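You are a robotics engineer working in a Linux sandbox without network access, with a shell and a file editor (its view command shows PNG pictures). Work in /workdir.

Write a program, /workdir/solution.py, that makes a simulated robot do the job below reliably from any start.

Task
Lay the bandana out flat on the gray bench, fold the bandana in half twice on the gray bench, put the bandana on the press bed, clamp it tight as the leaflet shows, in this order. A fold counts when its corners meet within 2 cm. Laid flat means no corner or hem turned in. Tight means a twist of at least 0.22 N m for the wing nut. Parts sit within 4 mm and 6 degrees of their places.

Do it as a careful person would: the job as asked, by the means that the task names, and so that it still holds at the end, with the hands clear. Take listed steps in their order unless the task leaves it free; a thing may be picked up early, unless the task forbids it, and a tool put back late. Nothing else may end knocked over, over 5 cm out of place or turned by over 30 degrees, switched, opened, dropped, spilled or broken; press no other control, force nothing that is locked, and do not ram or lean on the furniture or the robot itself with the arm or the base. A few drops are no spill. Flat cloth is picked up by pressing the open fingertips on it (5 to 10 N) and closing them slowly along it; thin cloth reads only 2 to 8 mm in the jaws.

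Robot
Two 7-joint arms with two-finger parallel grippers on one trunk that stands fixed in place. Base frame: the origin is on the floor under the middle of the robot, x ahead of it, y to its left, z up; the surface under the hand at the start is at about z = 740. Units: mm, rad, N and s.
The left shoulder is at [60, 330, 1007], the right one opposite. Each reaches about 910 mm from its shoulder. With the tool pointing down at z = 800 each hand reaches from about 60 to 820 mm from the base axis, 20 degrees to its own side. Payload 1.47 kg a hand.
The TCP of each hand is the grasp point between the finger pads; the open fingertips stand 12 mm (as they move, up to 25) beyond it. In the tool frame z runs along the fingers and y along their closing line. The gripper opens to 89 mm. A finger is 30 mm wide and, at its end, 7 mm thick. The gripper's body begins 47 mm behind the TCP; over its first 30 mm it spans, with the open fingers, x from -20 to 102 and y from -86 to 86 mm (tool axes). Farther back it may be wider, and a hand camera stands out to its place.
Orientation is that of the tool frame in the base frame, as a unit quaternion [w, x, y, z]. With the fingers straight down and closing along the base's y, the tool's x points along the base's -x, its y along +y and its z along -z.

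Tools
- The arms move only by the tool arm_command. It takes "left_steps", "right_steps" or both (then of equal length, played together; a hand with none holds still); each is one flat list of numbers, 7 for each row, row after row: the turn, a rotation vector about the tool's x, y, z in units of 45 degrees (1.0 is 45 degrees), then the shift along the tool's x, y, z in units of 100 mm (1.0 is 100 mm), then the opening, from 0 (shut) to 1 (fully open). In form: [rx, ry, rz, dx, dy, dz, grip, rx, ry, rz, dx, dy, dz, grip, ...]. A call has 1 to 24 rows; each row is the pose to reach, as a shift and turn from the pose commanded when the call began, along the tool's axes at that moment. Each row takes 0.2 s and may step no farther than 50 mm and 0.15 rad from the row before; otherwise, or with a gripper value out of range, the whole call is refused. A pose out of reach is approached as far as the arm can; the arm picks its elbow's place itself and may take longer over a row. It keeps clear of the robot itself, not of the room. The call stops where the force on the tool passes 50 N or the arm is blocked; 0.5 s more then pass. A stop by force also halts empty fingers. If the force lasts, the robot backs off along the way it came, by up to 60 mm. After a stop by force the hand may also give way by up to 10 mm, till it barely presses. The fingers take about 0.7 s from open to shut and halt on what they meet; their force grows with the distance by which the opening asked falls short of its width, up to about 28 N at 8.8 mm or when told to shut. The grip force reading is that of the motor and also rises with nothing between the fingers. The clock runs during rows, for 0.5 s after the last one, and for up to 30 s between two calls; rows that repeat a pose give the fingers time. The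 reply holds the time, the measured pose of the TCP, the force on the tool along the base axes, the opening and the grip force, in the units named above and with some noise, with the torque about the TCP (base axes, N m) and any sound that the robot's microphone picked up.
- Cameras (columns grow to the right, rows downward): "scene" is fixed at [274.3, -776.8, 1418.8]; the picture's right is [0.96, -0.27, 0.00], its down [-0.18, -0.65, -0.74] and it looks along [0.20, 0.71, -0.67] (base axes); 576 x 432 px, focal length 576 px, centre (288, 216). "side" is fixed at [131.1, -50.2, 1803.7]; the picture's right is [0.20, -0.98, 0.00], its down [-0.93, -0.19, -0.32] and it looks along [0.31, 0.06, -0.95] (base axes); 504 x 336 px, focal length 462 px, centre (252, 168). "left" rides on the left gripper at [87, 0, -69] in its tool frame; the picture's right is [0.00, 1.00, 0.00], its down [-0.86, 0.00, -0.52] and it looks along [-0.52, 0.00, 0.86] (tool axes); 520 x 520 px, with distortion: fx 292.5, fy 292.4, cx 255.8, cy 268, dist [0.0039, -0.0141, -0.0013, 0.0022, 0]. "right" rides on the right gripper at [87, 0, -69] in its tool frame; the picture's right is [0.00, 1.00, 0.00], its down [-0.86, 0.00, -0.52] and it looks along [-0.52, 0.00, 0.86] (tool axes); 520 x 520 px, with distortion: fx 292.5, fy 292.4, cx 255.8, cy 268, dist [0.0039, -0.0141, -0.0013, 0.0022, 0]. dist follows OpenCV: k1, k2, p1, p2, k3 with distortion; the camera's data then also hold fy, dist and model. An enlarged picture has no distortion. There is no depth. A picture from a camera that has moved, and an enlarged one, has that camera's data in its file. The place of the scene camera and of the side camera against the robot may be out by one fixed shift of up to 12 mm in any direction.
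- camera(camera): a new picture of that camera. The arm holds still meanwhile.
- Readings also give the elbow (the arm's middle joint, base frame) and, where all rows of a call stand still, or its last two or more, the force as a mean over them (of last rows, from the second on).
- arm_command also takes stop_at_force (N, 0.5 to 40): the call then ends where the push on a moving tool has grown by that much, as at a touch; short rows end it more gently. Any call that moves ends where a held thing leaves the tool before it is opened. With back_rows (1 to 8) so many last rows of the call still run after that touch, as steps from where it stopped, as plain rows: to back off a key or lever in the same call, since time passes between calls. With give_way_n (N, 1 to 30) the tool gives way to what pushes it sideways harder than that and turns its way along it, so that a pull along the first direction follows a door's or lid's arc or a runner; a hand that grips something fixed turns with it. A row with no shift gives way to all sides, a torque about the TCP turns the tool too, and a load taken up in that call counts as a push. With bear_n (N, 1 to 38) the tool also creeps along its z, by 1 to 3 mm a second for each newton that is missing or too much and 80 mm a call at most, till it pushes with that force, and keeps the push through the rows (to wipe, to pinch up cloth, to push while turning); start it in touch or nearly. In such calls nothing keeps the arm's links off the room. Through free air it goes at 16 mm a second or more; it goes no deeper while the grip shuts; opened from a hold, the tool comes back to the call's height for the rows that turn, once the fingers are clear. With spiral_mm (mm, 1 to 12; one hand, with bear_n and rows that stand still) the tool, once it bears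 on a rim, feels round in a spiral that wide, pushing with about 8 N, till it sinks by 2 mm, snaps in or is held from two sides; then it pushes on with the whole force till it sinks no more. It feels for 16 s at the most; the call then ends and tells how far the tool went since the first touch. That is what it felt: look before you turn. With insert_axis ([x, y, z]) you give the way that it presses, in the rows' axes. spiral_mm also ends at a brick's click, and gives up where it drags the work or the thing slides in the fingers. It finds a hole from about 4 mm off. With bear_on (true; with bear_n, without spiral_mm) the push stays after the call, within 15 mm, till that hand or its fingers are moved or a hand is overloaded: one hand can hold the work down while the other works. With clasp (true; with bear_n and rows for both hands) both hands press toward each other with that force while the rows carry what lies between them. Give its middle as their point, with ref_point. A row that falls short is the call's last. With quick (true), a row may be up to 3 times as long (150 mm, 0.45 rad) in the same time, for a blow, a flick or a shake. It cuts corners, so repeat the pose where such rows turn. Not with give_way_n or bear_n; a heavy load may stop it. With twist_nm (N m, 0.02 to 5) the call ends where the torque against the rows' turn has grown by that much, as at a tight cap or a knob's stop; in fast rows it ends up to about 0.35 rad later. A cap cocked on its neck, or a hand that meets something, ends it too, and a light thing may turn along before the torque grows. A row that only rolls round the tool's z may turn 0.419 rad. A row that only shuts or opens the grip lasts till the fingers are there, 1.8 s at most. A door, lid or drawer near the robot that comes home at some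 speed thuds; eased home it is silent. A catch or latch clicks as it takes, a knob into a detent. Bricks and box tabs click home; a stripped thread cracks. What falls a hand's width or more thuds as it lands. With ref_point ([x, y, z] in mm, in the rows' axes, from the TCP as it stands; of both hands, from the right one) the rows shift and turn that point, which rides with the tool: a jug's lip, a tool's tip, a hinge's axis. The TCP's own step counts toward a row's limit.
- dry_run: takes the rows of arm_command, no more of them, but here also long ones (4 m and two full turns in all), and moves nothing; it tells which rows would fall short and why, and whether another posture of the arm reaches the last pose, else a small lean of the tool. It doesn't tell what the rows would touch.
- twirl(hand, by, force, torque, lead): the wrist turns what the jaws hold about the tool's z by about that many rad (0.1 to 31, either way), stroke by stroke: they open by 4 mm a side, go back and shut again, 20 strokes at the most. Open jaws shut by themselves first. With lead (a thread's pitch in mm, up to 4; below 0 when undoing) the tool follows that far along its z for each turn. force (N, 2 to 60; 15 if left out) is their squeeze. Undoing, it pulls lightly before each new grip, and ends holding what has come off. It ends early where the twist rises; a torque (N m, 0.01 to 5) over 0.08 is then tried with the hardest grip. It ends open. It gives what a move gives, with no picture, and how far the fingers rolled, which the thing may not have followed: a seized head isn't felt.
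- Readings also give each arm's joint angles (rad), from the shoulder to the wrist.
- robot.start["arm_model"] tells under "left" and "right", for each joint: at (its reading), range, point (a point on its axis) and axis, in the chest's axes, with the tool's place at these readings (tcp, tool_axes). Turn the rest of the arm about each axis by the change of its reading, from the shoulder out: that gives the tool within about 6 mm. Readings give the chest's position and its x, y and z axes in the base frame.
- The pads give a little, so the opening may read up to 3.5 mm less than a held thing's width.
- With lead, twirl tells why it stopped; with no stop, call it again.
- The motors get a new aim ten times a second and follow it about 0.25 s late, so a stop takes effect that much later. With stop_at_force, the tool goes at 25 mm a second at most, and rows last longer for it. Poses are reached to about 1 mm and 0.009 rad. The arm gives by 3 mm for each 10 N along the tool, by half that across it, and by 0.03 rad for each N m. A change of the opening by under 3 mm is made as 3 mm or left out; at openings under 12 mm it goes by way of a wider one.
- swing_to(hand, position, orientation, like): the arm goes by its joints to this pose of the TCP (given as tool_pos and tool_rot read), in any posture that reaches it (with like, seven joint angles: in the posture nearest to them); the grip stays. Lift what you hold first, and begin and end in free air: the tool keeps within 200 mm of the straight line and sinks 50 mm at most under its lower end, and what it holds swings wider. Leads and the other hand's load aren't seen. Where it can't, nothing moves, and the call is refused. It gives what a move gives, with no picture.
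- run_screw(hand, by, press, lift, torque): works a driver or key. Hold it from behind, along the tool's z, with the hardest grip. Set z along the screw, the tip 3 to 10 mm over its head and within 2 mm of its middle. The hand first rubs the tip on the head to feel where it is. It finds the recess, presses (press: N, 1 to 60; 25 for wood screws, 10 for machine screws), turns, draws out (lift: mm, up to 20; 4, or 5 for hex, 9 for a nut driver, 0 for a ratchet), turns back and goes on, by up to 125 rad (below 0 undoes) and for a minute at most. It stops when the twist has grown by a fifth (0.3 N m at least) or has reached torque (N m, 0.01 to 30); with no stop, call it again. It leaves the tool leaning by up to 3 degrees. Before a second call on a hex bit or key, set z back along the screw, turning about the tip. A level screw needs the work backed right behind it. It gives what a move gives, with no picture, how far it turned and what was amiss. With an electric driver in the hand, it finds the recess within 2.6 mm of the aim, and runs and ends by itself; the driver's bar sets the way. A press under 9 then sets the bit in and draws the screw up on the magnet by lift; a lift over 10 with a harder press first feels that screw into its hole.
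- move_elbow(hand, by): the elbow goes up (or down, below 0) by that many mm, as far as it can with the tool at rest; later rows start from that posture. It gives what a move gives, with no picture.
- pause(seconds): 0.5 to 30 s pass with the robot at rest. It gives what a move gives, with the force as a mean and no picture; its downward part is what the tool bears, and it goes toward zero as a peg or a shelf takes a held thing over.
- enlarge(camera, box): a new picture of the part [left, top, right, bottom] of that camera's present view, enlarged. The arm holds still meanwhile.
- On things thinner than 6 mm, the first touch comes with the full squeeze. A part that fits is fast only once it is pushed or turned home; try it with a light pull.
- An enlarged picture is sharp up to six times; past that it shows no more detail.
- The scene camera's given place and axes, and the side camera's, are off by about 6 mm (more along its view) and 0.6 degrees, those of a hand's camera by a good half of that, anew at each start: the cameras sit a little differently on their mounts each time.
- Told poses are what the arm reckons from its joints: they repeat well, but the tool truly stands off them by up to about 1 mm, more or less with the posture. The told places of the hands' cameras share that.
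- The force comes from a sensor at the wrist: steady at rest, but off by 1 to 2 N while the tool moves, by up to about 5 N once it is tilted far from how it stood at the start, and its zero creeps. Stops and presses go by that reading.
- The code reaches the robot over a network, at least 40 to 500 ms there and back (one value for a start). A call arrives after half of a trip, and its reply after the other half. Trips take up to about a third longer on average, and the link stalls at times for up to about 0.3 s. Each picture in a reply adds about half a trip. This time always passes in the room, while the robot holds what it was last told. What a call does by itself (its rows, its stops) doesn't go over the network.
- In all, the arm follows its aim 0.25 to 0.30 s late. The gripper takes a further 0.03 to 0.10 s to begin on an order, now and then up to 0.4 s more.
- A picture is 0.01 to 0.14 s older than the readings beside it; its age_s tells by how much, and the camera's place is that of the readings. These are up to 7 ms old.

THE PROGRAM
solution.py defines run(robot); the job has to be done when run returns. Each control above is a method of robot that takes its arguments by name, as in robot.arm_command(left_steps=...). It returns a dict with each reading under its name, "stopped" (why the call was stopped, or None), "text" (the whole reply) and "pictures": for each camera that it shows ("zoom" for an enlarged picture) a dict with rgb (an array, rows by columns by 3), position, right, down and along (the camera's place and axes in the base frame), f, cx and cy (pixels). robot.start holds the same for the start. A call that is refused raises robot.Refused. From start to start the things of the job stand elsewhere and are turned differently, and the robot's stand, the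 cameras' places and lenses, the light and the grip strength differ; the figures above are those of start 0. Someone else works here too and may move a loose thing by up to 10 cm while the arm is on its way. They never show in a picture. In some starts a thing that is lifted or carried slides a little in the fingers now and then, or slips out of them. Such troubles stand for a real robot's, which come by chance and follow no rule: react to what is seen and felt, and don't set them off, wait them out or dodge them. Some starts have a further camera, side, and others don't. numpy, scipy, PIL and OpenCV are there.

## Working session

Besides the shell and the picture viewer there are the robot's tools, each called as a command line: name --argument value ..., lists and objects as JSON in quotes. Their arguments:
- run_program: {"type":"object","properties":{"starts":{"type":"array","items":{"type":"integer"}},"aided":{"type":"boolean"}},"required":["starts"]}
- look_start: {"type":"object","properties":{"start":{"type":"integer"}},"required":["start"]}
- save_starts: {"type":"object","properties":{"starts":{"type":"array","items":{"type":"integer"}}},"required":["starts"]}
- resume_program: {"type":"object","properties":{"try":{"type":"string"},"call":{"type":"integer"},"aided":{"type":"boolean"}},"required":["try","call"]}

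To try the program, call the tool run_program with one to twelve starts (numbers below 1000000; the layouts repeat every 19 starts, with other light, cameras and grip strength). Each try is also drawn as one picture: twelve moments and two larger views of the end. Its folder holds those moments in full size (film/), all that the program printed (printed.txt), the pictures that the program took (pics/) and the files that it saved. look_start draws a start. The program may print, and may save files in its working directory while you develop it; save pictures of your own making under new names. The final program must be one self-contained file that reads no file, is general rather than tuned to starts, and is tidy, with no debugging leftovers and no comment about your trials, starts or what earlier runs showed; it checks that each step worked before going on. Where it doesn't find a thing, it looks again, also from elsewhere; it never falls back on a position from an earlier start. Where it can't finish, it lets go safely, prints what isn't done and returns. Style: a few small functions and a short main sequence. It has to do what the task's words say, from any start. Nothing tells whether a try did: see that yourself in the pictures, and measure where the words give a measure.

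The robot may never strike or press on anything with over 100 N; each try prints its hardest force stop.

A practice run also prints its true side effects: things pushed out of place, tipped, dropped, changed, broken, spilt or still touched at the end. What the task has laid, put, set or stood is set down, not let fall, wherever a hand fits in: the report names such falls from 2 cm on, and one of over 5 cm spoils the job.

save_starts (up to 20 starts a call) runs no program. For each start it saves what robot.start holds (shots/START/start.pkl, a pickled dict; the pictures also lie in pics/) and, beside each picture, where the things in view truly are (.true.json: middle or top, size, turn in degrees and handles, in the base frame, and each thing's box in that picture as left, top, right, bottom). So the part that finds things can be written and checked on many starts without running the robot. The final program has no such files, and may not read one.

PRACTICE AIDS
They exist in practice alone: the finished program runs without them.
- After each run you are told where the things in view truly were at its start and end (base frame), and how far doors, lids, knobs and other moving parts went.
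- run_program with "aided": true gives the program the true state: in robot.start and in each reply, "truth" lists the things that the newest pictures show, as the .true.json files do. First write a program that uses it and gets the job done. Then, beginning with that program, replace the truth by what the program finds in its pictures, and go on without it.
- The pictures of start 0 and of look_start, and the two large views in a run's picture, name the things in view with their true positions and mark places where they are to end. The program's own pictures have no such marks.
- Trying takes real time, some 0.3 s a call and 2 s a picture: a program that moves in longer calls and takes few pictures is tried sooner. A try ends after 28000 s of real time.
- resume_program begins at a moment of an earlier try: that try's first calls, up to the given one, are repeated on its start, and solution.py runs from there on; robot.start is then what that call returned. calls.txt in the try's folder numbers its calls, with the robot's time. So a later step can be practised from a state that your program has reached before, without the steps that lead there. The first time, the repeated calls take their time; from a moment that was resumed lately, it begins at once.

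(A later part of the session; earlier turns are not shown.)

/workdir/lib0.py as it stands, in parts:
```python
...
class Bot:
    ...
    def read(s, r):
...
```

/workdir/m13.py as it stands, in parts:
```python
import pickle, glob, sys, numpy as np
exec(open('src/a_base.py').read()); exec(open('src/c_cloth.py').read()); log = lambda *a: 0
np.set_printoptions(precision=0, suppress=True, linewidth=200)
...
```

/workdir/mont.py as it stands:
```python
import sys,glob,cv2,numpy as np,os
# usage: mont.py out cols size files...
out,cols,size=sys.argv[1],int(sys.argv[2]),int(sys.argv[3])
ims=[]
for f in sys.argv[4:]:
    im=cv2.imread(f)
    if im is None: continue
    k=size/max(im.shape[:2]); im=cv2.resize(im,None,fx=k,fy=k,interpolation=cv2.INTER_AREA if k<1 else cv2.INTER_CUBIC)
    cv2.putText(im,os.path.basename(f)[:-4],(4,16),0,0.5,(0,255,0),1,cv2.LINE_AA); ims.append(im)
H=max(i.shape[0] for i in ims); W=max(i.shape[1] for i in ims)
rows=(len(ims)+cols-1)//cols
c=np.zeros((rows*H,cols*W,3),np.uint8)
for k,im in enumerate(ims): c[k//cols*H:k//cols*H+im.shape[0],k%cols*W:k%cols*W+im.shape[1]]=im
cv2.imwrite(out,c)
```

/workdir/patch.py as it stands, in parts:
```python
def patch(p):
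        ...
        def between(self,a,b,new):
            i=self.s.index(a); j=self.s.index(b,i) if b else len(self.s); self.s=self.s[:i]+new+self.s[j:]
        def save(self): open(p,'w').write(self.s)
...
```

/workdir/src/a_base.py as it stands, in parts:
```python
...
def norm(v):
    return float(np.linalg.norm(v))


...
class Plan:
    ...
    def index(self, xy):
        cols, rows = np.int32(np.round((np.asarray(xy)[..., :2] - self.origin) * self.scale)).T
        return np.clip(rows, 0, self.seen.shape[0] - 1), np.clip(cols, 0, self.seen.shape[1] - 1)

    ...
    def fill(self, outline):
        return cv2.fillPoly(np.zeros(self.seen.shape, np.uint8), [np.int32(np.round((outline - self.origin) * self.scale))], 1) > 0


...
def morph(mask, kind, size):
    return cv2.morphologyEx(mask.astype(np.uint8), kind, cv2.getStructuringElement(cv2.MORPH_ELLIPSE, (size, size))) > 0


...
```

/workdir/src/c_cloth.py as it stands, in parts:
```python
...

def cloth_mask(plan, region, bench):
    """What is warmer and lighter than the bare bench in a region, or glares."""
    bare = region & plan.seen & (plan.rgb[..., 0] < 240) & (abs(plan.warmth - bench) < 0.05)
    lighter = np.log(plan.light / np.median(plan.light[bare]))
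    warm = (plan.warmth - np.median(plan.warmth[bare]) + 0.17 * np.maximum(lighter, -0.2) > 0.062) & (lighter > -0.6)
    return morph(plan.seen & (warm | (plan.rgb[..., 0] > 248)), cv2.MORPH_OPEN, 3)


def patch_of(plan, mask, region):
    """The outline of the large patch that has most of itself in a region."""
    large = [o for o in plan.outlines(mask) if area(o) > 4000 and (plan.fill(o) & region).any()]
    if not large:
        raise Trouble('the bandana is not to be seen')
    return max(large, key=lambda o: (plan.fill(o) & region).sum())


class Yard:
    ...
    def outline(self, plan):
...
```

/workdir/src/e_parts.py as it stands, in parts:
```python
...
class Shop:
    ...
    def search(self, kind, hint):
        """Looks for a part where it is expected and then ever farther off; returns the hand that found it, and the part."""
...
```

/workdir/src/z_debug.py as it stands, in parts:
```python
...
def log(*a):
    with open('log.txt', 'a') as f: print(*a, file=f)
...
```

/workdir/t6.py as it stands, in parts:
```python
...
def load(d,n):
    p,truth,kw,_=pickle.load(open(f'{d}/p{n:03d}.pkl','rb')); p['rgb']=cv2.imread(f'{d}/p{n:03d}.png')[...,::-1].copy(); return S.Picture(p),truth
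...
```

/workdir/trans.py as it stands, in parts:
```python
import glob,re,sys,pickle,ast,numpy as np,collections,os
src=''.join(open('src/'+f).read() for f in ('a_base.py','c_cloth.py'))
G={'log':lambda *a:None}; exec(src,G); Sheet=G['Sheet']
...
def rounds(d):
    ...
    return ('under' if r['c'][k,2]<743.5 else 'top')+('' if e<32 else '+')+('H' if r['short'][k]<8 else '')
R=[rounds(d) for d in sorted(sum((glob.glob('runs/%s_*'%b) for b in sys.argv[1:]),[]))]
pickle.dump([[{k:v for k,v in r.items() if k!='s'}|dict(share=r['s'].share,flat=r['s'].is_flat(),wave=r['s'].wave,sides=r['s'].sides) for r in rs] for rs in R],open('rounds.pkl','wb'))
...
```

View /workdir/v/a.png

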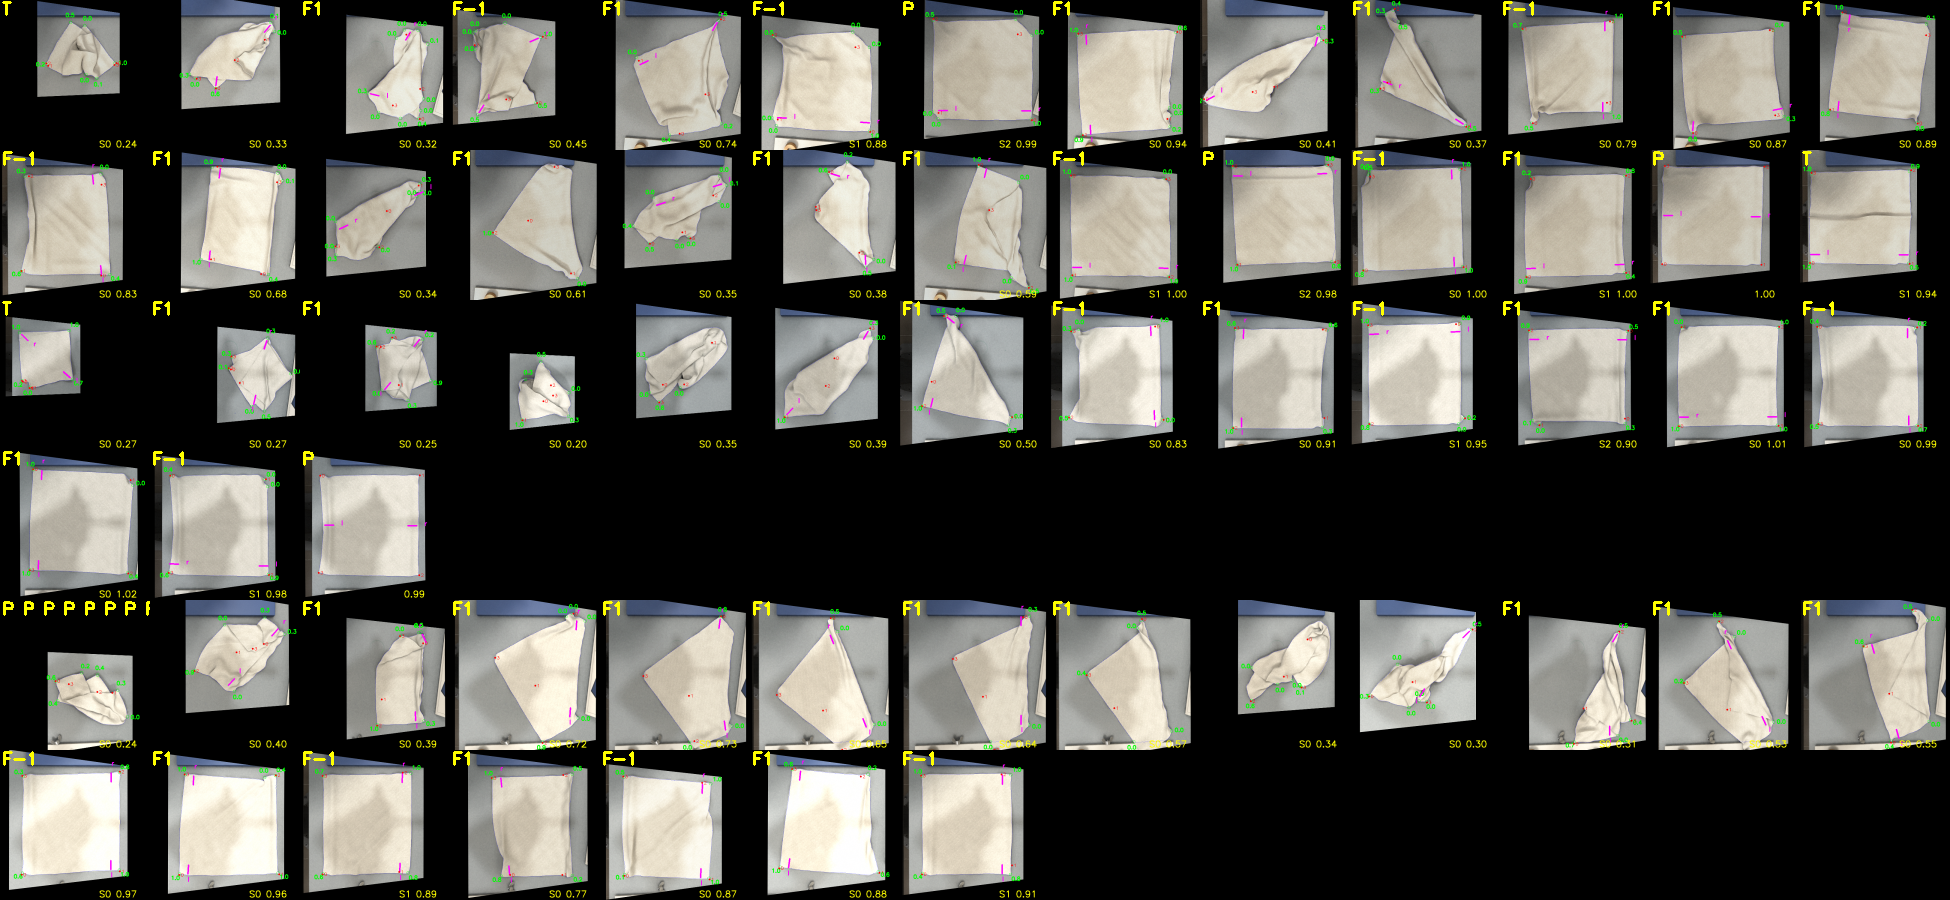

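```bash
cd /workdir && python3 - <<'E' 2>&1 | grep -v Warn
import cv2,numpy as np,pickle
G={'log':lambda *a:None}; exec(''.join(open('src/'+f).read() for f in ('a_base.py','c_cloth.py')),G)
def pic(d,n):
    data,t=pickle.load(open(d+'/p%03d.pkl'%n,'rb'))[:2]; data['rgb']=cv2.imread(d+'/p%03d.png'%n)[...,::-1].copy(); return G['Picture'](data)
for n in (67,112):
    p=G['Plan'](pic('runs/041_start79',n),(468,25),320)
    for xy in ((330,25),(400,-100),(450,-100),(500,-100),(540,-100),(580,-100),(600,-120),(600,25),(650,25),(660,-100),(500,-150),(280,25)):
        i=p.index(xy); print(n,xy,np.int32(cv2.blur(p.rgb,(9,9))[i]),'w %.3f'%cv2.blur(p.warmth,(9,9))[i],'sd %.1f'%p.rgb[i[0]-4:i[0]+5,i[1]-4:i[1]+5,0].std())
E
grep -n 'F\[' runs/041_start89/log.txt | awk '{print}' | python3 -c "
import sys,re
for l in sys.stdin:
    for m in re.finditer(r'F\[(.*?)\]',l):
        f=[float(v) for v in m[1].split(',')]
        if (f[0]**2+f[1]**2)**.5>4 or abs(f[2])>14: print(l[:260]); break
"; python3 - <<'E'
import pickle,glob
last=None
for f in sorted(glob.glob('/workdir/runs/041_start89/p*.pkl')):
    t=pickle.load(open(f,'rb'))[1]; s={x['name']:x['centre'][:2] for x in t if x['name'] in('shibori press','press parts board')}
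    if s!=last: print(f[-8:],s)
    last=s
E
```

```text
67 (330, 25) [203 191 164] w 0.214 sd 4.5
67 (400, -100) [224 216 194] w 0.137 sd 3.3
67 (450, -100) [225 219 199] w 0.124 sd 3.6
67 (500, -100) [228 222 205] w 0.100 sd 2.6
67 (540, -100) [227 222 204] w 0.105 sd 2.9
67 (580, -100) [227 222 207] w 0.089 sd 3.0
67 (600, -120) [175 174 161] w 0.080 sd 4.0
67 (600, 25) [203 193 167] w 0.188 sd 24.0
67 (650, 25) [0 0 0] w 0.000 sd 0.0
67 (660, -100) [0 0 0] w 0.000 sd 0.0
67 (500, -150) [170 169 157] w 0.080 sd 4.1
67 (280, 25) [206 200 180] w 0.127 sd 23.1
112 (330, 25) [164 162 149] w 0.095 sd 4.2
112 (400, -100) [241 234 211] w 0.130 sd 2.8
112 (450, -100) [243 237 220] w 0.098 sd 2.7
112 (500, -100) [243 239 223] w 0.083 sd 2.3
112 (540, -100) [236 233 219] w 0.074 sd 18.4
112 (580, -100) [193 193 179] w 0.078 sd 3.3
112 (600, -120) [193 192 179] w 0.075 sd 3.4
112 (600, 25) [161 159 146] w 0.098 sd 4.3
112 (650, 25) [0 0 0] w 0.000 sd 0.0
112 (660, -100) [0 0 0] w 0.000 sd 0.0
112 (500, -150) [104 103  95] w 0.060 sd 93.6
112 (280, 25) [195 193 179] w 0.086 sd 3.0
208:141 arm_c 358.1 1882s {'bear_n': 4} r[553.3, -138.7, 757.0] F[-0.9, 4.5, 5.4] T0.07 w84.7 q[ 0.5  0.3 -0.2] e1234 

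p004.pkl {'press parts board': [538.0, 345.0], 'shibori press': [533.0, -285.0]}
p030.pkl {'shibori press': [533.0, -285.0]}
p144.pkl {'shibori press': [534.0, -290.0]}
```

```bash
cd /workdir && grep -lc 'CORNERS look' runs/0*/log.txt | cut -c6-8 | uniq -c | tr '\n' ' '; python3 - <<'E' 2>&1 | grep -v Warn
import pickle,numpy as np
R=pickle.load(open('/workdir/rounds.pkl','rb'))
for rs in R:
    for a,b in zip(rs,rs[1:]):
        if len(b['acts'])==1 and b['acts'][0][0]=='False' and a['ok'] and b['ok'] and b['acts'][0][1]=='1':
            for k in np.argsort(b['c'][:,0])[:2]:
                if a['e'][k]>=10 and a['c'][k,2]<743.5: print(a['d'][5:],a['n'],'corner',k,'e %.0f short %.0f -> e %.0f short %.0f z %.0f at'%(a['e'][k],a['short'][k],b['e'][k],b['short'][k],b['c'][k,2]),b['c'][k,:2],'flat',b['flat'])
for sg in ('1','-1'):
    x=[b['flat'] for rs in R for a,b in zip(rs,rs[1:]) if len(b['acts'])==1 and b['acts'][0][:2]==['False',sg] and a['share']>0.85]
    y=[b['flat'] for rs in R for a,b in zip(rs,rs[1:]) if len(b['acts'])==1 and b['acts'][0][:2]==['False',sg] and a['share']<=0.85 and b['share']>0.85]
    print(sg,'from near-flat',sum(x),len(x),'from rough',sum(y),len(y))
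E
grep -h '^free' runs/04[01]*/log.txt | cut -c1-80 | awk '{printf "%d %d %d %s %s %s| ",$2,$3,$4,$5,$6,$7}'
```

```text
      7 034      12 035      12 036      12 037       1 038       1 039      12 040      12 041 040_start57 170 corner 3 e 60 short 27 -> e 4 short 3 z 741 at [ 274. -163.] flat False
040_start57 237 corner 2 e 12 short 1 -> e 10 short 2 z 761 at [ 325. -226.] flat False
040_start59 85 corner 2 e 30 short 2 -> e 5 short 0 z 742 at [320. 298.] flat True
040_start60 209 corner 2 e 16 short 16 -> e 2 short 2 z 741 at [329. 201.] flat False
040_start60 249 corner 0 e 13 short 2 -> e 3 short 4 z 741 at [315. 195.] flat False
040_start60 249 corner 1 e 26 short 1 -> e 14 short 8 z 757 at [ 328. -130.] flat False
040_start62 58 corner 0 e 11 short 2 -> e 3 short 2 z 741 at [310. 280.] flat True
040_start64 85 corner 2 e 15 short 3 -> e 3 short 3 z 742 at [334. 253.] flat False
041_start80 59 corner 0 e 16 short 11 -> e 3 short 7 z 741 at [341. 211.] flat False
041_start80 59 corner 3 e 21 short 18 -> e 4 short 5 z 741 at [ 381. -112.] flat False
041_start81 114 corner 0 e 10 short 6 -> e 7 short 6 z 741 at [312. -15.] flat False
041_start83 72 corner 2 e 75 short 56 -> e 2 short 5 z 741 at [337. 246.] flat True
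041_start94 113 corner 1 e 27 short 15 -> e 2 short 3 z 741 at [278. 189.] flat True
1 from near-flat 10 28 from rough 6 13
-1 from near-flat 1 24 from rough 4 21
207 240 616 [ 432.9 -335.5]| 260 270 667 [ 482.5 -183.9]| 256 266 662 [ 483.4 -284.9]| 209 240 658 [ 433. -184.5]| 254 264 675 [ 483.2 -235.3]| 310 320 700 [ 531.8 -134.7]| 204 240 669 [ 433.2 -333.9]| 305 315 700 [ 532.2 -284.8]| 307 317 700 [ 533.2 -184.8]| 263 273 700 [ 483.3 -334.6]| 211 240 630 [ 433.4 -234.7]| 207 240 624 [ 432.5 -284.7]| 212 240 619 [ 433.8 -335.2]| 207 240 639 [ 433.2 -234.3]| 261 271 664 [ 483.5 -184.8]| 259 269 663 [ 482.4 -284.2]| 210 240 675 [ 433.2 -235.3]| 208 240 660 [ 432.9 -184.4]| 257 267 679 [ 481.8 -234.7]| 307 317 700 [ 533.5 -134.5]| 304 314 700 [ 532.6 -184.8]| 304 314 700 [ 532.7 -284.2]| 256 266 700 [ 483.4 -335.| 207 240 628 [ 432.8 -284.8]| 
```

```bash
cd /workdir && cat t5.py | head -40; cat patch.py; python3 - <<'E' 2>&1 | grep -v Warn
import glob,re,ast,numpy as np
# fold 1: what was seen against the truth
for d in sorted(glob.glob('runs/03[6-9]*')+glob.glob('runs/04*')):
    L=open(d+'/log.txt').read().split('\n'); size=None; flat=None
    for i,l in enumerate(L):
        if l.startswith('SHEET'): sh=l
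        m=re.match(r'CORNERS (\w+) (\[\[.*?\]\])',l)
        if not m: continue
        c=np.array(ast.literal_eval(m[2]),float)[:,:2]; sd=re.search(r'sides \[(.*?)\]',sh)
        if not sd: continue
        sides=np.array([float(v) for v in sd[1].split()]); b=[float(v) for v in re.search(r'box (\d+) (\d+)',sh).groups()]
        if m[1]=='look': flat=c; size=sides.mean()
        elif m[1]=='fold1' and flat is not None:
            f=flat-flat.mean(0); p=c[[int(np.argmax(f@np.array(v))) for v in ((-1,1),(-1,-1),(1,-1),(1,1))]]
            print(d[5:],'f1 len %+.0f wid %+.0f'%(b[0]-size,b[1]-size/2),re.search(r'short \[.*?\]',sh)[0],'true',p[0]-p[1],p[3]-p[2],end=' ')
            if 'CORNERS fold2' not in ''.join(L[i:i+45]): print()
        elif m[1] in('fold2',) and size:
            print('| f2 len %+.0f wid %+.0f'%(b[0]-size/2,b[1]-size/2),re.search(r'short \[.*?\]',sh)[0],'true %.0f'%np.linalg.norm(c[:,None]-c[None],axis=2).max())
E
```

```text
# offline smoke test of the cloth policy with recorded outlines
import glob, pickle, os, random, numpy as np, traceback
os.makedirs('/tmp/smoke',exist_ok=True); import sys; sys.path.insert(0,'/workdir')
import solution as S, fake
os.chdir('/tmp/smoke')
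class F(fake.Fake):
    def arm_command(s, **kw):
        r=super().arm_command(**kw)
        for h in ('left','right'):
            if r[h+'_width']<0.1: s.r[h+'_width']=r[h+'_width']=3.0
        r['stopped']=None
        return r
S.show_cloth=lambda *a,**k:None; S.corner_log=lambda *a:None
files=sorted(glob.glob('/workdir/runs/037_start19/c*.pkl')+glob.glob('/workdir/runs/037_start38/c*.pkl')+glob.glob('/workdir/runs/03[4-9]_start*/c*.pkl'))
print(len(files))
outs=[pickle.load(open(f,'rb'))[0] for f in files]
press=np.array([433.,-335])
outs=[o-o.mean(0)+[450,-25] for o in outs]
random.seed(1)
for trial in range(6):
    rob=F(0); rob.start.setdefault('arm_model',S.MODEL)
    arms=S.Arms(rob); 
    for h in S.HANDS: arms.swing(h,S.pose((420,300*S.SIDE[h]),1050,180*S.SIDE[h],89))
    yard=S.Yard(arms,press); yard.edge=213; yard.near=240; yard.far=680
    def look():
        arms.travel({'left': S.view_pose(yard.middle, 520, 180), 'right': yard.rest('right')}); return S.Sheet(random.choice(outs))
    yard.look=look
    big=[o for o in outs if S.area(o)>0.9*330**2]
    q=[o for o in outs if S.Sheet(o).is_quarter(335,13.5)] if trial==0 else q
    yard.look_at_bed=lambda: S.Sheet((lambda o:o-o.mean(0)+press+np.random.randn(2)*25)(random.choice(q)))
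    for name,f in (('flat',lambda:S.lay_flat(yard)),('over',lambda:S.turn_over(yard,S.Sheet(random.choice(big)))),('bed',lambda:S.put_on_bed(yard,S.Sheet(random.choice(q)),335)),('all',lambda:S.fold_bandana(yard))):
        try: f(); print(trial,name,'ok')
        except S.Trouble as e: print(trial,name,'trouble',e)
        except Exception: traceback.print_exc()
def patch(p):
    class P:
        s=open(p).read()
        def rep(self,a,b):
            assert self.s.count(a)==1,(a,self.s.count(a)); self.s=self.s.replace(a,b)
        def between(self,a,b,new):
            i=self.s.index(a); j=self.s.index(b,i) if b else len(self.s); self.s=self.s[:i]+new+self.s[j:]
        def save(self): open(p,'w').write(self.s)
    return P()
036_start32 f1 len +4 wid +3 short [0. 3. 3. 3.] true [7. 0.] [23. 19.] 
| f2 len +5 wid +2 short [2. 4. 1. 2.] true 27
036_start33 f1 len +10 wid +8 short [1. 1. 7. 5.] true [-2.  0.] [-9.  5.] 
036_start34 f1 len +10 wid +6 short [1. 1. 3. 2.] true [-1.  7.] [-2.  0.] 
036_start35 f1 len +10 wid +6 short [3. 2. 4. 2.] true [-3.  1.] [-12.  -5.] 
| f2 len +17 wid +1 short [7. 1. 3. 3.] true 38
036_start36 f1 len +12 wid +6 short [5. 1. 3. 9.] true [-6.  4.] [-9.  6.] 
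| f2 len +9 wid +7 short [1. 1. 0. 2.] true 15
036_start38 f1 len +14 wid +6 short [ 4.  3. 15.  9.] true [-3.  2.] [-15.   1.] 
| f2 len +15 wid +13 short [13.  5.  2.  2.] true 37
036_start43 f1 len +8 wid +6 short [1. 4. 1. 1.] true [5. 2.] [7. 4.] 
| f2 len +19 wid +6 short [ 7. 17.  8.  5.] true 20
037_start36 f1 len +12 wid +6 short [2. 1. 2. 3.] true [7. 1.] [4. 0.] | f2 len +9 wid +5 short [3. 3. 3. 3.] true 12
037_start38 f1 len +7 wid +6 short [3. 2. 3. 1.] true [-4.  6.] [-5.  2.] | f2 len +7 wid +3 short [4. 0. 3. 2.] true 10
037_start39 f1 len +6 wid +4 short [1. 0. 6. 1.] true [-3.  4.] [-2.  4.] | f2 len +7 wid +3 short [1. 1. 3. 2.] true 8
037_start43 f1 len +6 wid +4 short [9. 2. 3. 3.] true [4. 5.] [3. 0.] | f2 len +4 wid +2 short [5. 2. 2. 3.] true 8
040_start57 f1 len +12 wid +7 short [1. 3. 3. 8.] true [11.  7.] [2. 1.] 
040_start59 f1 len +12 wid +5 short [4. 1. 2. 2.] true [-3.  1.] [-4.  3.] | f2 len +6 wid +6 short [2. 2. 2. 1.] true 10
040_start60 f1 len +5 wid +4 short [1. 3. 2. 5.] true [1. 1.] [ 1. -1.] | f2 len +22 wid +6 short [27.  3.  3.  1.] true 40
040_start60 f1 len +8 wid +6 short [4. 4. 3. 2.] true [ 5. -1.] [3. 1.] | f2 len +7 wid +3 short [3. 1. 3. 3.] true 12
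040_start62 f1 len +6 wid +4 short [5. 1. 2. 1.] true [-4.  4.] [0. 3.] | f2 len +6 wid +4 short [2. 2. 3. 3.] true 8
040_start64 f1 len +7 wid +5 short [2. 2. 2. 0.] true [-1.  3.] [-5. -2.] | f2 len +6 wid +6 short [2. 1. 2. 1.] true 7
040_start65 f1 len +2 wid +3 short [2. 2. 4. 2.] true [-2.  6.] [1. 1.] | f2 len +3 wid +2 short [3. 0. 2. 2.] true 8
040_start67 f1 len +13 wid +9 short [4. 2. 2. 1.] true [-3.  3.] [-7.  1.] | f2 len +8 wid +8 short [4. 1. 3. 1.] true 12
040_start68 f1 len +11 wid +7 short [5. 1. 3. 1.] true [0. 3.] [-1. -3.] | f2 len +9 wid +9 short [3. 2. 3. 6.] true 12
040_start69 f1 len +10 wid +5 short [7. 0. 0. 6.] true [-6.  6.] [-7.  3.] | f2 len +6 wid +4 short [3. 2. 3. 3.] true 12
040_start71 f1 len +6 wid +4 short [5. 4. 3. 1.] true [-1.  3.] [-5.  3.] | f2 len +7 wid +5 short [2. 0. 3. 2.] true 9
040_start73 f1 len +9 wid +4 short [1. 2. 2. 3.] true [-7.  4.] [-5.  0.] | f2 len +7 wid +2 short [2. 1. 3. 2.] true 10
040_start75 f1 len +8 wid +4 short [ 1. 16.  4.  4.] true [ 7. -1.] [1. 2.] | f2 len +9 wid +6 short [3. 1. 3. 3.] true 9
041_start76 f1 len +7 wid +6 short [2. 3. 1. 3.] true [9. 1.] [-2.  5.] | f2 len +30 wid +20 short [ 2. 12.  3. 38.] true 45
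041_start77 f1 len +18 wid +4 short [13.  2. 15.  6.] true [-10.  -5.] [-18.   9.] 
041_start77 f1 len +9 wid +4 short [2. 2. 3. 3.] true [7. 2.] [3. 1.] 
041_start80 f1 len +5 wid +3 short [3. 3. 2. 1.] true [-2.  3.] [-4.  3.] | f2 len +6 wid -4 short [6. 1. 7. 4.] true 40
041_start83 f1 len +9 wid +5 short [ 2.  6. 11.  4.] true [-3. -2.] [-9.  7.] | f2 len +7 wid +3 short [3. 0. 3. 3.] true 15
041_start84 f1 len +13 wid +11 short [3. 2. 1. 2.] true [4. 3.] [-9.  2.] 
041_start90 f1 len +8 wid +5 short [4. 2. 3. 2.] true [-4.  5.] [-3.  3.] 
041_start94 f1 len +8 wid +4 short [ 2.  4.  1. 16.] true [0. 3.] [3. 4.] 
```

```bash
cd /workdir && python3 - <<'E' 2>&1 | grep -v Warn
import glob,re,ast,numpy as np
for d in sorted(glob.glob('runs/04*')):
    for l in open(d+'/log.txt'):
        if l.startswith('SHEET'): sh=l
        m=re.match(r'CORNERS (\w+) (\[\[.*?\]\])',l)
        if m and m[1]=='bed':
            c=np.array(ast.literal_eval(m[2]),float)[:,:2]; print(d[5:],sh[6:].split('flaws')[0],'true %.0f'%np.linalg.norm(c[:,None]-c[None],axis=2).max(),end=' ')
        if l.startswith('OFFSET'): print(l[:28].strip())
E
cp src/c_cloth.py src_c_cloth_041.py; python3 - <<'E'
import sys; sys.path.insert(0,'/workdir')
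from patch import patch
f=patch('/workdir/src/c_cloth.py')
f.between('def cloth_mask','def patch_of','''def cloth_mask(plan, region, bench):
    """What is warmer and lighter than the bare bench in a region, or glares, which bleaches it."""
    red = cv2.GaussianBlur(plan.rgb[..., 0], (0, 0), 1.2)
    red = red / np.percentile(red[plan.seen], 99.5)
    bare = region & plan.seen & (red < 0.94) & (abs(plan.warmth - bench) < 0.05)
    lighter = np.log(plan.light / np.median(plan.light[bare]))
    warm = (plan.warmth - np.median(plan.warmth[bare]) + 0.17 * np.maximum(lighter, -0.2) > 0.062) & (lighter > -0.6)
    return morph(plan.seen & (warm | (red > 0.965)), cv2.MORPH_OPEN, 3)


''')
f.save()
E
cat > t8.py <<'E'
# new mask against the old one on all recorded looks
import glob,re,sys,pickle,cv2,numpy as np,os
from multiprocessing import Pool
def load(c):
    G={'log':lambda *a:None}; exec(open('src/a_base.py').read()+open(c).read(),G); return G
N=load('src/c_cloth.py')
def pic(d,n):
    data=pickle.load(open(d+'/p%03d.pkl'%n,'rb'))[0]; data['rgb']=cv2.imread(d+'/p%03d.png'%n)[...,::-1].copy(); return N['Picture'](data)
class A: pass
def one(d):
    L=open(d+'/log.txt').read(); m=re.search(r'^free.*\[(.*?)\]',L,re.M)
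    press=np.array([float(v) for v in m[1].split()]); arms=A(); import copy
    arms.chain={h:A() for h in ('left','right')}
    arms.chain['left'].shoulder=np.array([60,330,1007.])
    yard=N['Yard'](arms,press); out=[]
    for f in sorted(glob.glob(d+'/c*.pkl')):
        n=int(f[-7:-4]); old=pickle.load(open(f,'rb'))[0]
        if '\n%d pic l'%(n-1) not in L: continue
        arms.close_up=lambda *a:pic(d,n)
        try: s=yard.outline(N['Plan'](pic(d,n-1),yard.middle,320))
        except Exception as e: out.append((d,n,repr(e))); continue
        diff=(yard.plan.fill(old)^yard.plan.fill(s.outline)); diff=N['morph'](diff,cv2.MORPH_OPEN,3).sum()
        if diff>60:
            im=np.ascontiguousarray(yard.plan.rgb.clip(0,255).astype(np.uint8)[...,::-1])
            for o,c in((old,(0,0,255)),(s.outline,(0,200,0))): cv2.polylines(im,[np.int32(o-yard.plan.origin)],True,c,2)
            cv2.imwrite('/tmp/d_%s_%03d.png'%(d[5:].replace('_start','_'),n),im[70:-70,70:-70]); out.append((d[5:],n,int(diff)))
    return out,len(glob.glob(d+'/c*.pkl'))
os.system('rm -f /tmp/d_*.png')
with Pool(2) as p: R=p.map(one,sorted(sum((glob.glob('runs/%s_*'%b) for b in sys.argv[1:]),[])))
print(sum(r[1] for r in R),[o for r in R for o in r[0]])
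E
time python3 t8.py 037 040 041; python3 mont.py v/a.png 8 250 /tmp/d_*.png
```

```text
040_start59 box 169 164 area 0.233 short [ 0. 18.  3.  8.] sides [169. 178. 168. 133.]  true 9 OFFSET [13.8  3.3] 156.11238
040_start60 box 175 170 area 0.253 short [ 7.  5. 15.  1.] sides [178. 163. 160. 167.]  true 18 OFFSET [17.9  2. ] 61.018585
040_start62 box 166 163 area 0.234 short [3. 7. 2. 7.] sides [157. 155. 166. 163.]  true 7 OFFSET [-94.  257.3] 164.951
040_start62 box 169 169 area 0.240 short [9. 9. 5. 7.] sides [159. 156. 170. 166.]  true 17 OFFSET [16.2  3.6] 158.19891
040_start64 box 171 169 area 0.248 short [4. 7. 6. 5.] sides [168. 161. 163. 168.]  true 6 OFFSET [  4.5 -13.8] 80.2497
040_start65 box 166 161 area 0.221 short [ 1. 20.  2.  4.] sides [172. 177. 165. 119.]  true 7 OFFSET [13.9  2.4] 153.93939
040_start67 box 183 169 area 0.257 short [11.  6.  4.  1.] sides [184. 159. 158. 170.]  true 21 OFFSET [ 2.6 -3.8] 73.515899
040_start68 box 177 169 area 0.254 short [7. 8. 1. 2.] sides [179. 161. 158. 169.]  true 16 OFFSET [-7.6  2.5] 74.172203
040_start69 box 184 173 area 0.266 short [ 8. 10.  3.  4.] sides [185. 165. 163. 171.]  true 22 OFFSET [4.7 4.4] 67.31098937
040_start71 box 171 171 area 0.247 short [6. 5. 5. 6.] sides [161. 157. 170. 173.]  true 10 OFFSET [ 18.7 -11.2] 158.394
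040_start73 box 171 166 area 0.246 short [5. 8. 3. 4.] sides [163. 162. 170. 162.]  true 12 OFFSET [8.1 2.4] 157.3283996
040_start75 box 173 169 area 0.250 short [8. 3. 9. 0.] sides [170. 160. 163. 170.]  true 13 OFFSET [31.5  4.9] 53.900890
040_start75 box 171 167 area 0.244 short [11.  6.  5.  7.] sides [177. 159. 155. 166.]  true 12 OFFSET [39.4 -8.1] 51.340190
040_start75 box 177 165 area 0.245 short [11.  8.  9.  5.] sides [186. 162. 150. 161.]  true 12 OFFSET [42.8 -8.6] 53.410270
040_start75 box 174 170 area 0.248 short [10.  7.  5.  4.] sides [182. 158. 148. 173.]  true 12 OFFSET [ 63.7 -22.8] 27.2651
040_start75 box 167 164 area 0.226 short [ 5. 12.  1. 10.] sides [152. 138. 169. 174.]  true 85 OFFSET [ 69.  -14.2] 112.390
041_start80 box 170 169 area 0.251 short [1. 9. 0. 5.] sides [164. 168. 167. 162.]  true 32 OFFSET [-12.3  -8.9] 162.530
041_start83 box 175 174 area 0.260 short [ 5.  1.  3. 10.] sides [165. 158. 175. 177.]  true 14 OFFSET [15.9 -3. ] 146.94609
395 [('037_start32', 31, 319), ('037_start32', 42, 318), ('037_start32', 55, 919), ('037_start32', 68, 879), ('037_start32', 82, 536), ('037_start32', 98, 648), ('037_start32', 114, 672), ('037_start32', 130, 654), ('037_start32', 143, 1540), ('037_start32', 159, 605), ('037_start33', 31, 1466), ('037_start33', 41, 2352), ('037_start33', 54, 2049), ('037_start33', 73, 2311), ('037_start33', 89, 2439), ('037_start33', 104, 2772), ('037_start33', 118, 2788), ('037_start33', 131, 2516), ('037_start33', 144, 2822), ('037_start34', 31, 1182), ('037_start34', 41, 2972), ('037_start34', 54, 2910), ('037_start34', 73, 2899), ('037_start34', 86, 2891), ('037_start34', 102, 3222), ('037_start34', 115, 3091), ('037_start34', 132, 1528), ('037_start34', 149, 3023), ('037_start34', 162, 2926), ('037_start34', 172,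 3207), ('037_start35', 36, 1391), ('037_start35', 47, 1478), ('037_start35', 60, 2889), ('037_start35', 74, 3507), ('037_start35', 88, 3954), ('037_start35', 101, 3806), ('037_start35', 114, 4150), ('037_start35', 128, 3864), ('037_start35', 143, 3778), ('037_start35', 156, 4056), ('037_start35', 170, 3655), ('037_start37', 39, 2568), ('037_start37', 49, 3781), ('037_start37', 62, 5033), ('037_start37', 76, 5536), ('037_start37', 90, 4900), ('037_start37', 105, 4847), ('037_start37', 119, 4913), ('037_start37', 132, 5025), ('037_start37', 147, 4859), ('037_start37', 160, 4984), ('037_start38', 35, 568), ('037_start38', 45, 1184), ('037_start38', 58, 569), ('037_start38', 71, 125), ('037_start38', 84, 183), ('037_start38', 97, 149), ('037_start38', 110, 231), ('037_start38', 123, 100), ('037_start39', 36, 154), ('037_start39', 46, 118), ('037_start39', 60, 901), ('037_start39', 74, 313), ('037_start39', 158, 70), ('037_start40', 34, 721), ('037_start40', 44, 470), ('037_start40', 58, 1097), ('037_start40', 72, 482), ('037_start40', 89, 454), ('037_start40', 111, 916), ('037_start40', 124, 896), ('037_start40', 138, 944), ('037_start40', 151, 987), ('037_start43', 34, 2741), ('037_start43', 44, 2440), ('037_start43', 57, 3165), ('037_start43', 72, 4779), ('037_start43', 86, 4344), ('037_start43', 99, 4148), ('037_start43', 115, 4531), ('037_start43', 128, 4937), ('037_start43', 141, 3389), ('037_start43', 159, 2313), ('037_start46', 32, 1455), ('037_start46', 42, 1147), ('037_start46', 55, 1713), ('037_start46', 68, 1267), ('037_start46', 81, 1388), ('037_start46', 94, 2433), ('037_start46', 110, 1930), ('037_start46', 126, 2272), ('037_start46', 140, 2114), ('037_start46', 156, 2258), ('037_start50', 34, 1447), ('037_start50', 44, 2254), ('037_start50', 57, 1382), ('037_start50',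 71, 2692), ('037_start50', 84, 2642), ('037_start50', 97, 2681), ('037_start50', 111, 2628), ('037_start50', 124, 2353), ('037_start50', 137, 2593), ('037_start50', 150, 2652), ('040_start57', 45, 93), ('040_start57', 122, 63), ('040_start57', 197, 77), ('040_start59', 34, 1663), ('040_start59', 44, 2591), ('040_start59', 58, 1460), ('040_start59', 71, 2080), ('040_start59', 85, 2515), ('040_start59', 99, 2358), ('040_start59', 110, 2182), ('040_start59', 125, 1188), ('040_start60', 31, 1214), ('040_start60', 41, 1913), ('040_start60', 54, 2582), ('040_start60', 67, 2356), ('040_start60', 80, 2480), ('040_start60', 91, 1193), ('040_start60', 106, 1232), ('040_start60', 110, 1255), ('040_start60', 124, 1841), ('040_start60', 137, 1513), ('040_start60', 152, 1342), ('040_start60', 162, 2131), ('040_start60', 175, 2557), ('040_start60', 192, 2279), ('040_start60', 209, 2339), ('040_start60', 222, 2451), ('040_start60', 235, 2464), ('040_start60', 249, 2323), ('040_start60', 263, 2405), ('040_start60', 277, 2352), ('040_start60', 291, 2511), ('040_start60', 304, 2294), ('040_start60', 312, 2426), ('040_start60', 322, 1178), ('040_start60', 337, 1098), ('040_start64', 34, 93), ('040_start64', 44, 172), ('040_start64', 57, 78), ('040_start65', 32, 1178), ('040_start65', 42, 2081), ('040_start65', 55, 2521), ('040_start65', 68, 2555), ('040_start65', 78, 1313), ('040_start65', 93, 1300), ('040_start67', 35, 243), ('040_start67', 45, 134), ('040_start67', 58, 140), ('040_start67', 71, 573), ('040_start68', 31, 2049), ('040_start68', 41, 2226), ('040_start68', 55, 3920), ('040_start68', 68, 4744), ('040_start68', 78, 4015), ('040_start68', 93, 2528), ('040_start69', 34, 321), ('040_start69', 44, 751), ('040_start69', 58, 534), ('040_start69', 72, 793), ('040_start69', 85, 558),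 ('040_start69', 95, 274), ('040_start69', 110, 183), ('040_start71', 78, 119), ('040_start73', 36, 2158), ('040_start73', 47, 2877), ('040_start73', 60, 4670), ('040_start73', 75, 5535), ('040_start73', 89, 6051), ('040_start73', 103, 5888), ('040_start73', 114, 4053), ('040_start73', 129, 2351), ('040_start75', 37, 1397), ('040_start75', 47, 2640), ('040_start75', 61, 1514), ('040_start75', 76, 2523), ('040_start75', 90, 2740), ('040_start75', 100, 2351), ('040_start75', 115, 1210), ('040_start75', 179, 1073), ('040_start75', 189, 2153), ('040_start75', 202, 2158), ('040_start75', 215, 2630), ('040_start75', 229, 2477), ('040_start75', 242, 1726), ('040_start75', 255, 2331), ('040_start75', 272, 1636), ('040_start75', 282, 2469), ('040_start75', 293, 2857), ('040_start75', 306, 2282), ('040_start75', 320, 1349), ('040_start75', 333, 2019), ('040_start75', 346, 2531), ('040_start75', 359, 2798), ('040_start75', 372, 2718), ('040_start75', 385, 2608), ('040_start75', 398, 2499), ('040_start75', 411, 2646), ('040_start75', 424, 2477), ('041_start76', 35, 1516), ('041_start76', 45, 1207), ('041_start76', 58, 2976), ('041_start76', 73, 3005), ('041_start76', 87, 3895), ('041_start76', 97, 3335), ('041_start76', 117, 2013), ('041_start76', 121, 2062), ('041_start76', 136, 2678), ('041_start77', 36, 334), ('041_start77', 46, 613), ('041_start77', 59, 361), ('041_start77', 74, 500), ('041_start77', 87, 394), ('041_start77', 97, 193), ('041_start77', 101, 180), ('041_start77', 114, 672), ('041_start77', 127, 907), ('041_start77', 138, 186), ('041_start78', 34, 1007), ('041_start78', 44, 1187), ('041_start78', 57, 2110), ('041_start78', 72, 2757), ('041_start78', 87, 2340), ('041_start78', 104, 2553), ('041_start78', 112, 2544), ('041_start78', 125, 2429), ('041_start78', 134, 2433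), ('041_start78', 148, 2429), ('041_start79', 31, 1253), ('041_start79', 41, 6812), ('041_start79', 54, 3364), ('041_start79', 67, 3113), ('041_start79', 82, 3061), ('041_start79', 97, 3536), ('041_start79', 109, 7313), ('041_start79', 112, 11050), ('041_start79', 125, 9019), ('041_start79', 138, 3860), ('041_start79', 151, 2830), ('041_start80', 36, 104), ('041_start80', 46, 227), ('041_start80', 59, 170), ('041_start80', 73, 315), ('041_start80', 86, 238), ('041_start80', 99, 228), ('041_start80', 109, 95), ('041_start81', 34, 601), ('041_start81', 44, 1292), ('041_start81', 58, 1620), ('041_start81', 75, 1132), ('041_start81', 88, 1222), ('041_start81', 101, 968), ('041_start81', 114, 1045), ('041_start81', 128, 1142), ('041_start83', 34, 1698), ('041_start83', 44, 3265), ('041_start83', 57, 4934), ('041_start83', 72, 4069), ('041_start83', 85, 4147), ('041_start83', 95, 1991), ('041_start83', 115, 1946), ('041_start84', 32, 1276), ('041_start84', 42, 1063), ('041_start84', 55, 833), ('041_start84', 68, 1774), ('041_start84', 78, 1928), ('041_start84', 82, 1921), ('041_start84', 97, 1049), ('041_start84', 111, 1273), ('041_start84', 124, 1784), ('041_start88', 32, 107), ('041_start88', 42, 81), ('041_start88', 55, 735), ('041_start88', 92, 173), ('041_start88', 100, 149), ('041_start88', 113, 382), ('041_start88', 126, 196), ('041_start88', 140, 187), ('041_start89', 31, 282), ('041_start89', 42, 173), ('041_start89', 55, 302), ('041_start89', 70, 347), ('041_start89', 83, 290), ('041_start89', 96, 229), ('041_start89', 104, 299), ('041_start89', 119, 318), ('041_start89', 132, 379), ('041_start89', 145, 351), ('041_start94', 33, 733), ('041_start94', 43, 1159), ('041_start94', 56, 1672), ('041_start94', 69, 1852), ('041_start94', 82, 1733), ('041_start94', 90, 1713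), ('041_start94', 105, 1726), ('041_start94', 113, 1831), ('041_start94', 127, 1900), ('041_start94', 137, 831)]
real	0m18.183s
user	0m33.053s
sys	0m1.107s
```

View /workdir/v/a.png

```text
read_image /workdir/v/a.png failed: ret.returncode=1, ret.stderr=b'convert: the picture is 2000x9500 pixels; each side may be at most 4096\n'
```

```bash
cd /workdir && python3 - <<'E'
s=open('t8.py').read()
s=s.replace("N=load('src/c_cloth.py')","N=load('src/c_cloth.py'); O=load('src_c_cloth_041.py')")
s=s.replace("yard=N['Yard'](arms,press); out=[]","yard=N['Yard'](arms,press); oyard=O['Yard'](arms,press); out=[]")
s=s.replace("        try: s=yard","        old=oyard.outline(N['Plan'](pic(d,n-1),yard.middle,320)).outline\n        try: s=yard")
s=s.replace("[o for r in R for o in r[0]])","len([o for r in R for o in r[0]]),[o for r in R for o in r[0]][:30])")
open('t8.py','w').write(s)
E
python3 t8.py 037 040 041; python3 mont.py v/a.png 6 300 $(ls /tmp/d_*.png | head -36)
```

```text
395 9 [('037_start43', 34, 99), ('041_start79', 41, 6214), ('041_start79', 67, 884), ('041_start79', 82, 877), ('041_start79', 97, 1176), ('041_start79', 109, 6390), ('041_start79', 112, 10753), ('041_start79', 125, 6130), ('041_start79', 138, 1126)]
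```

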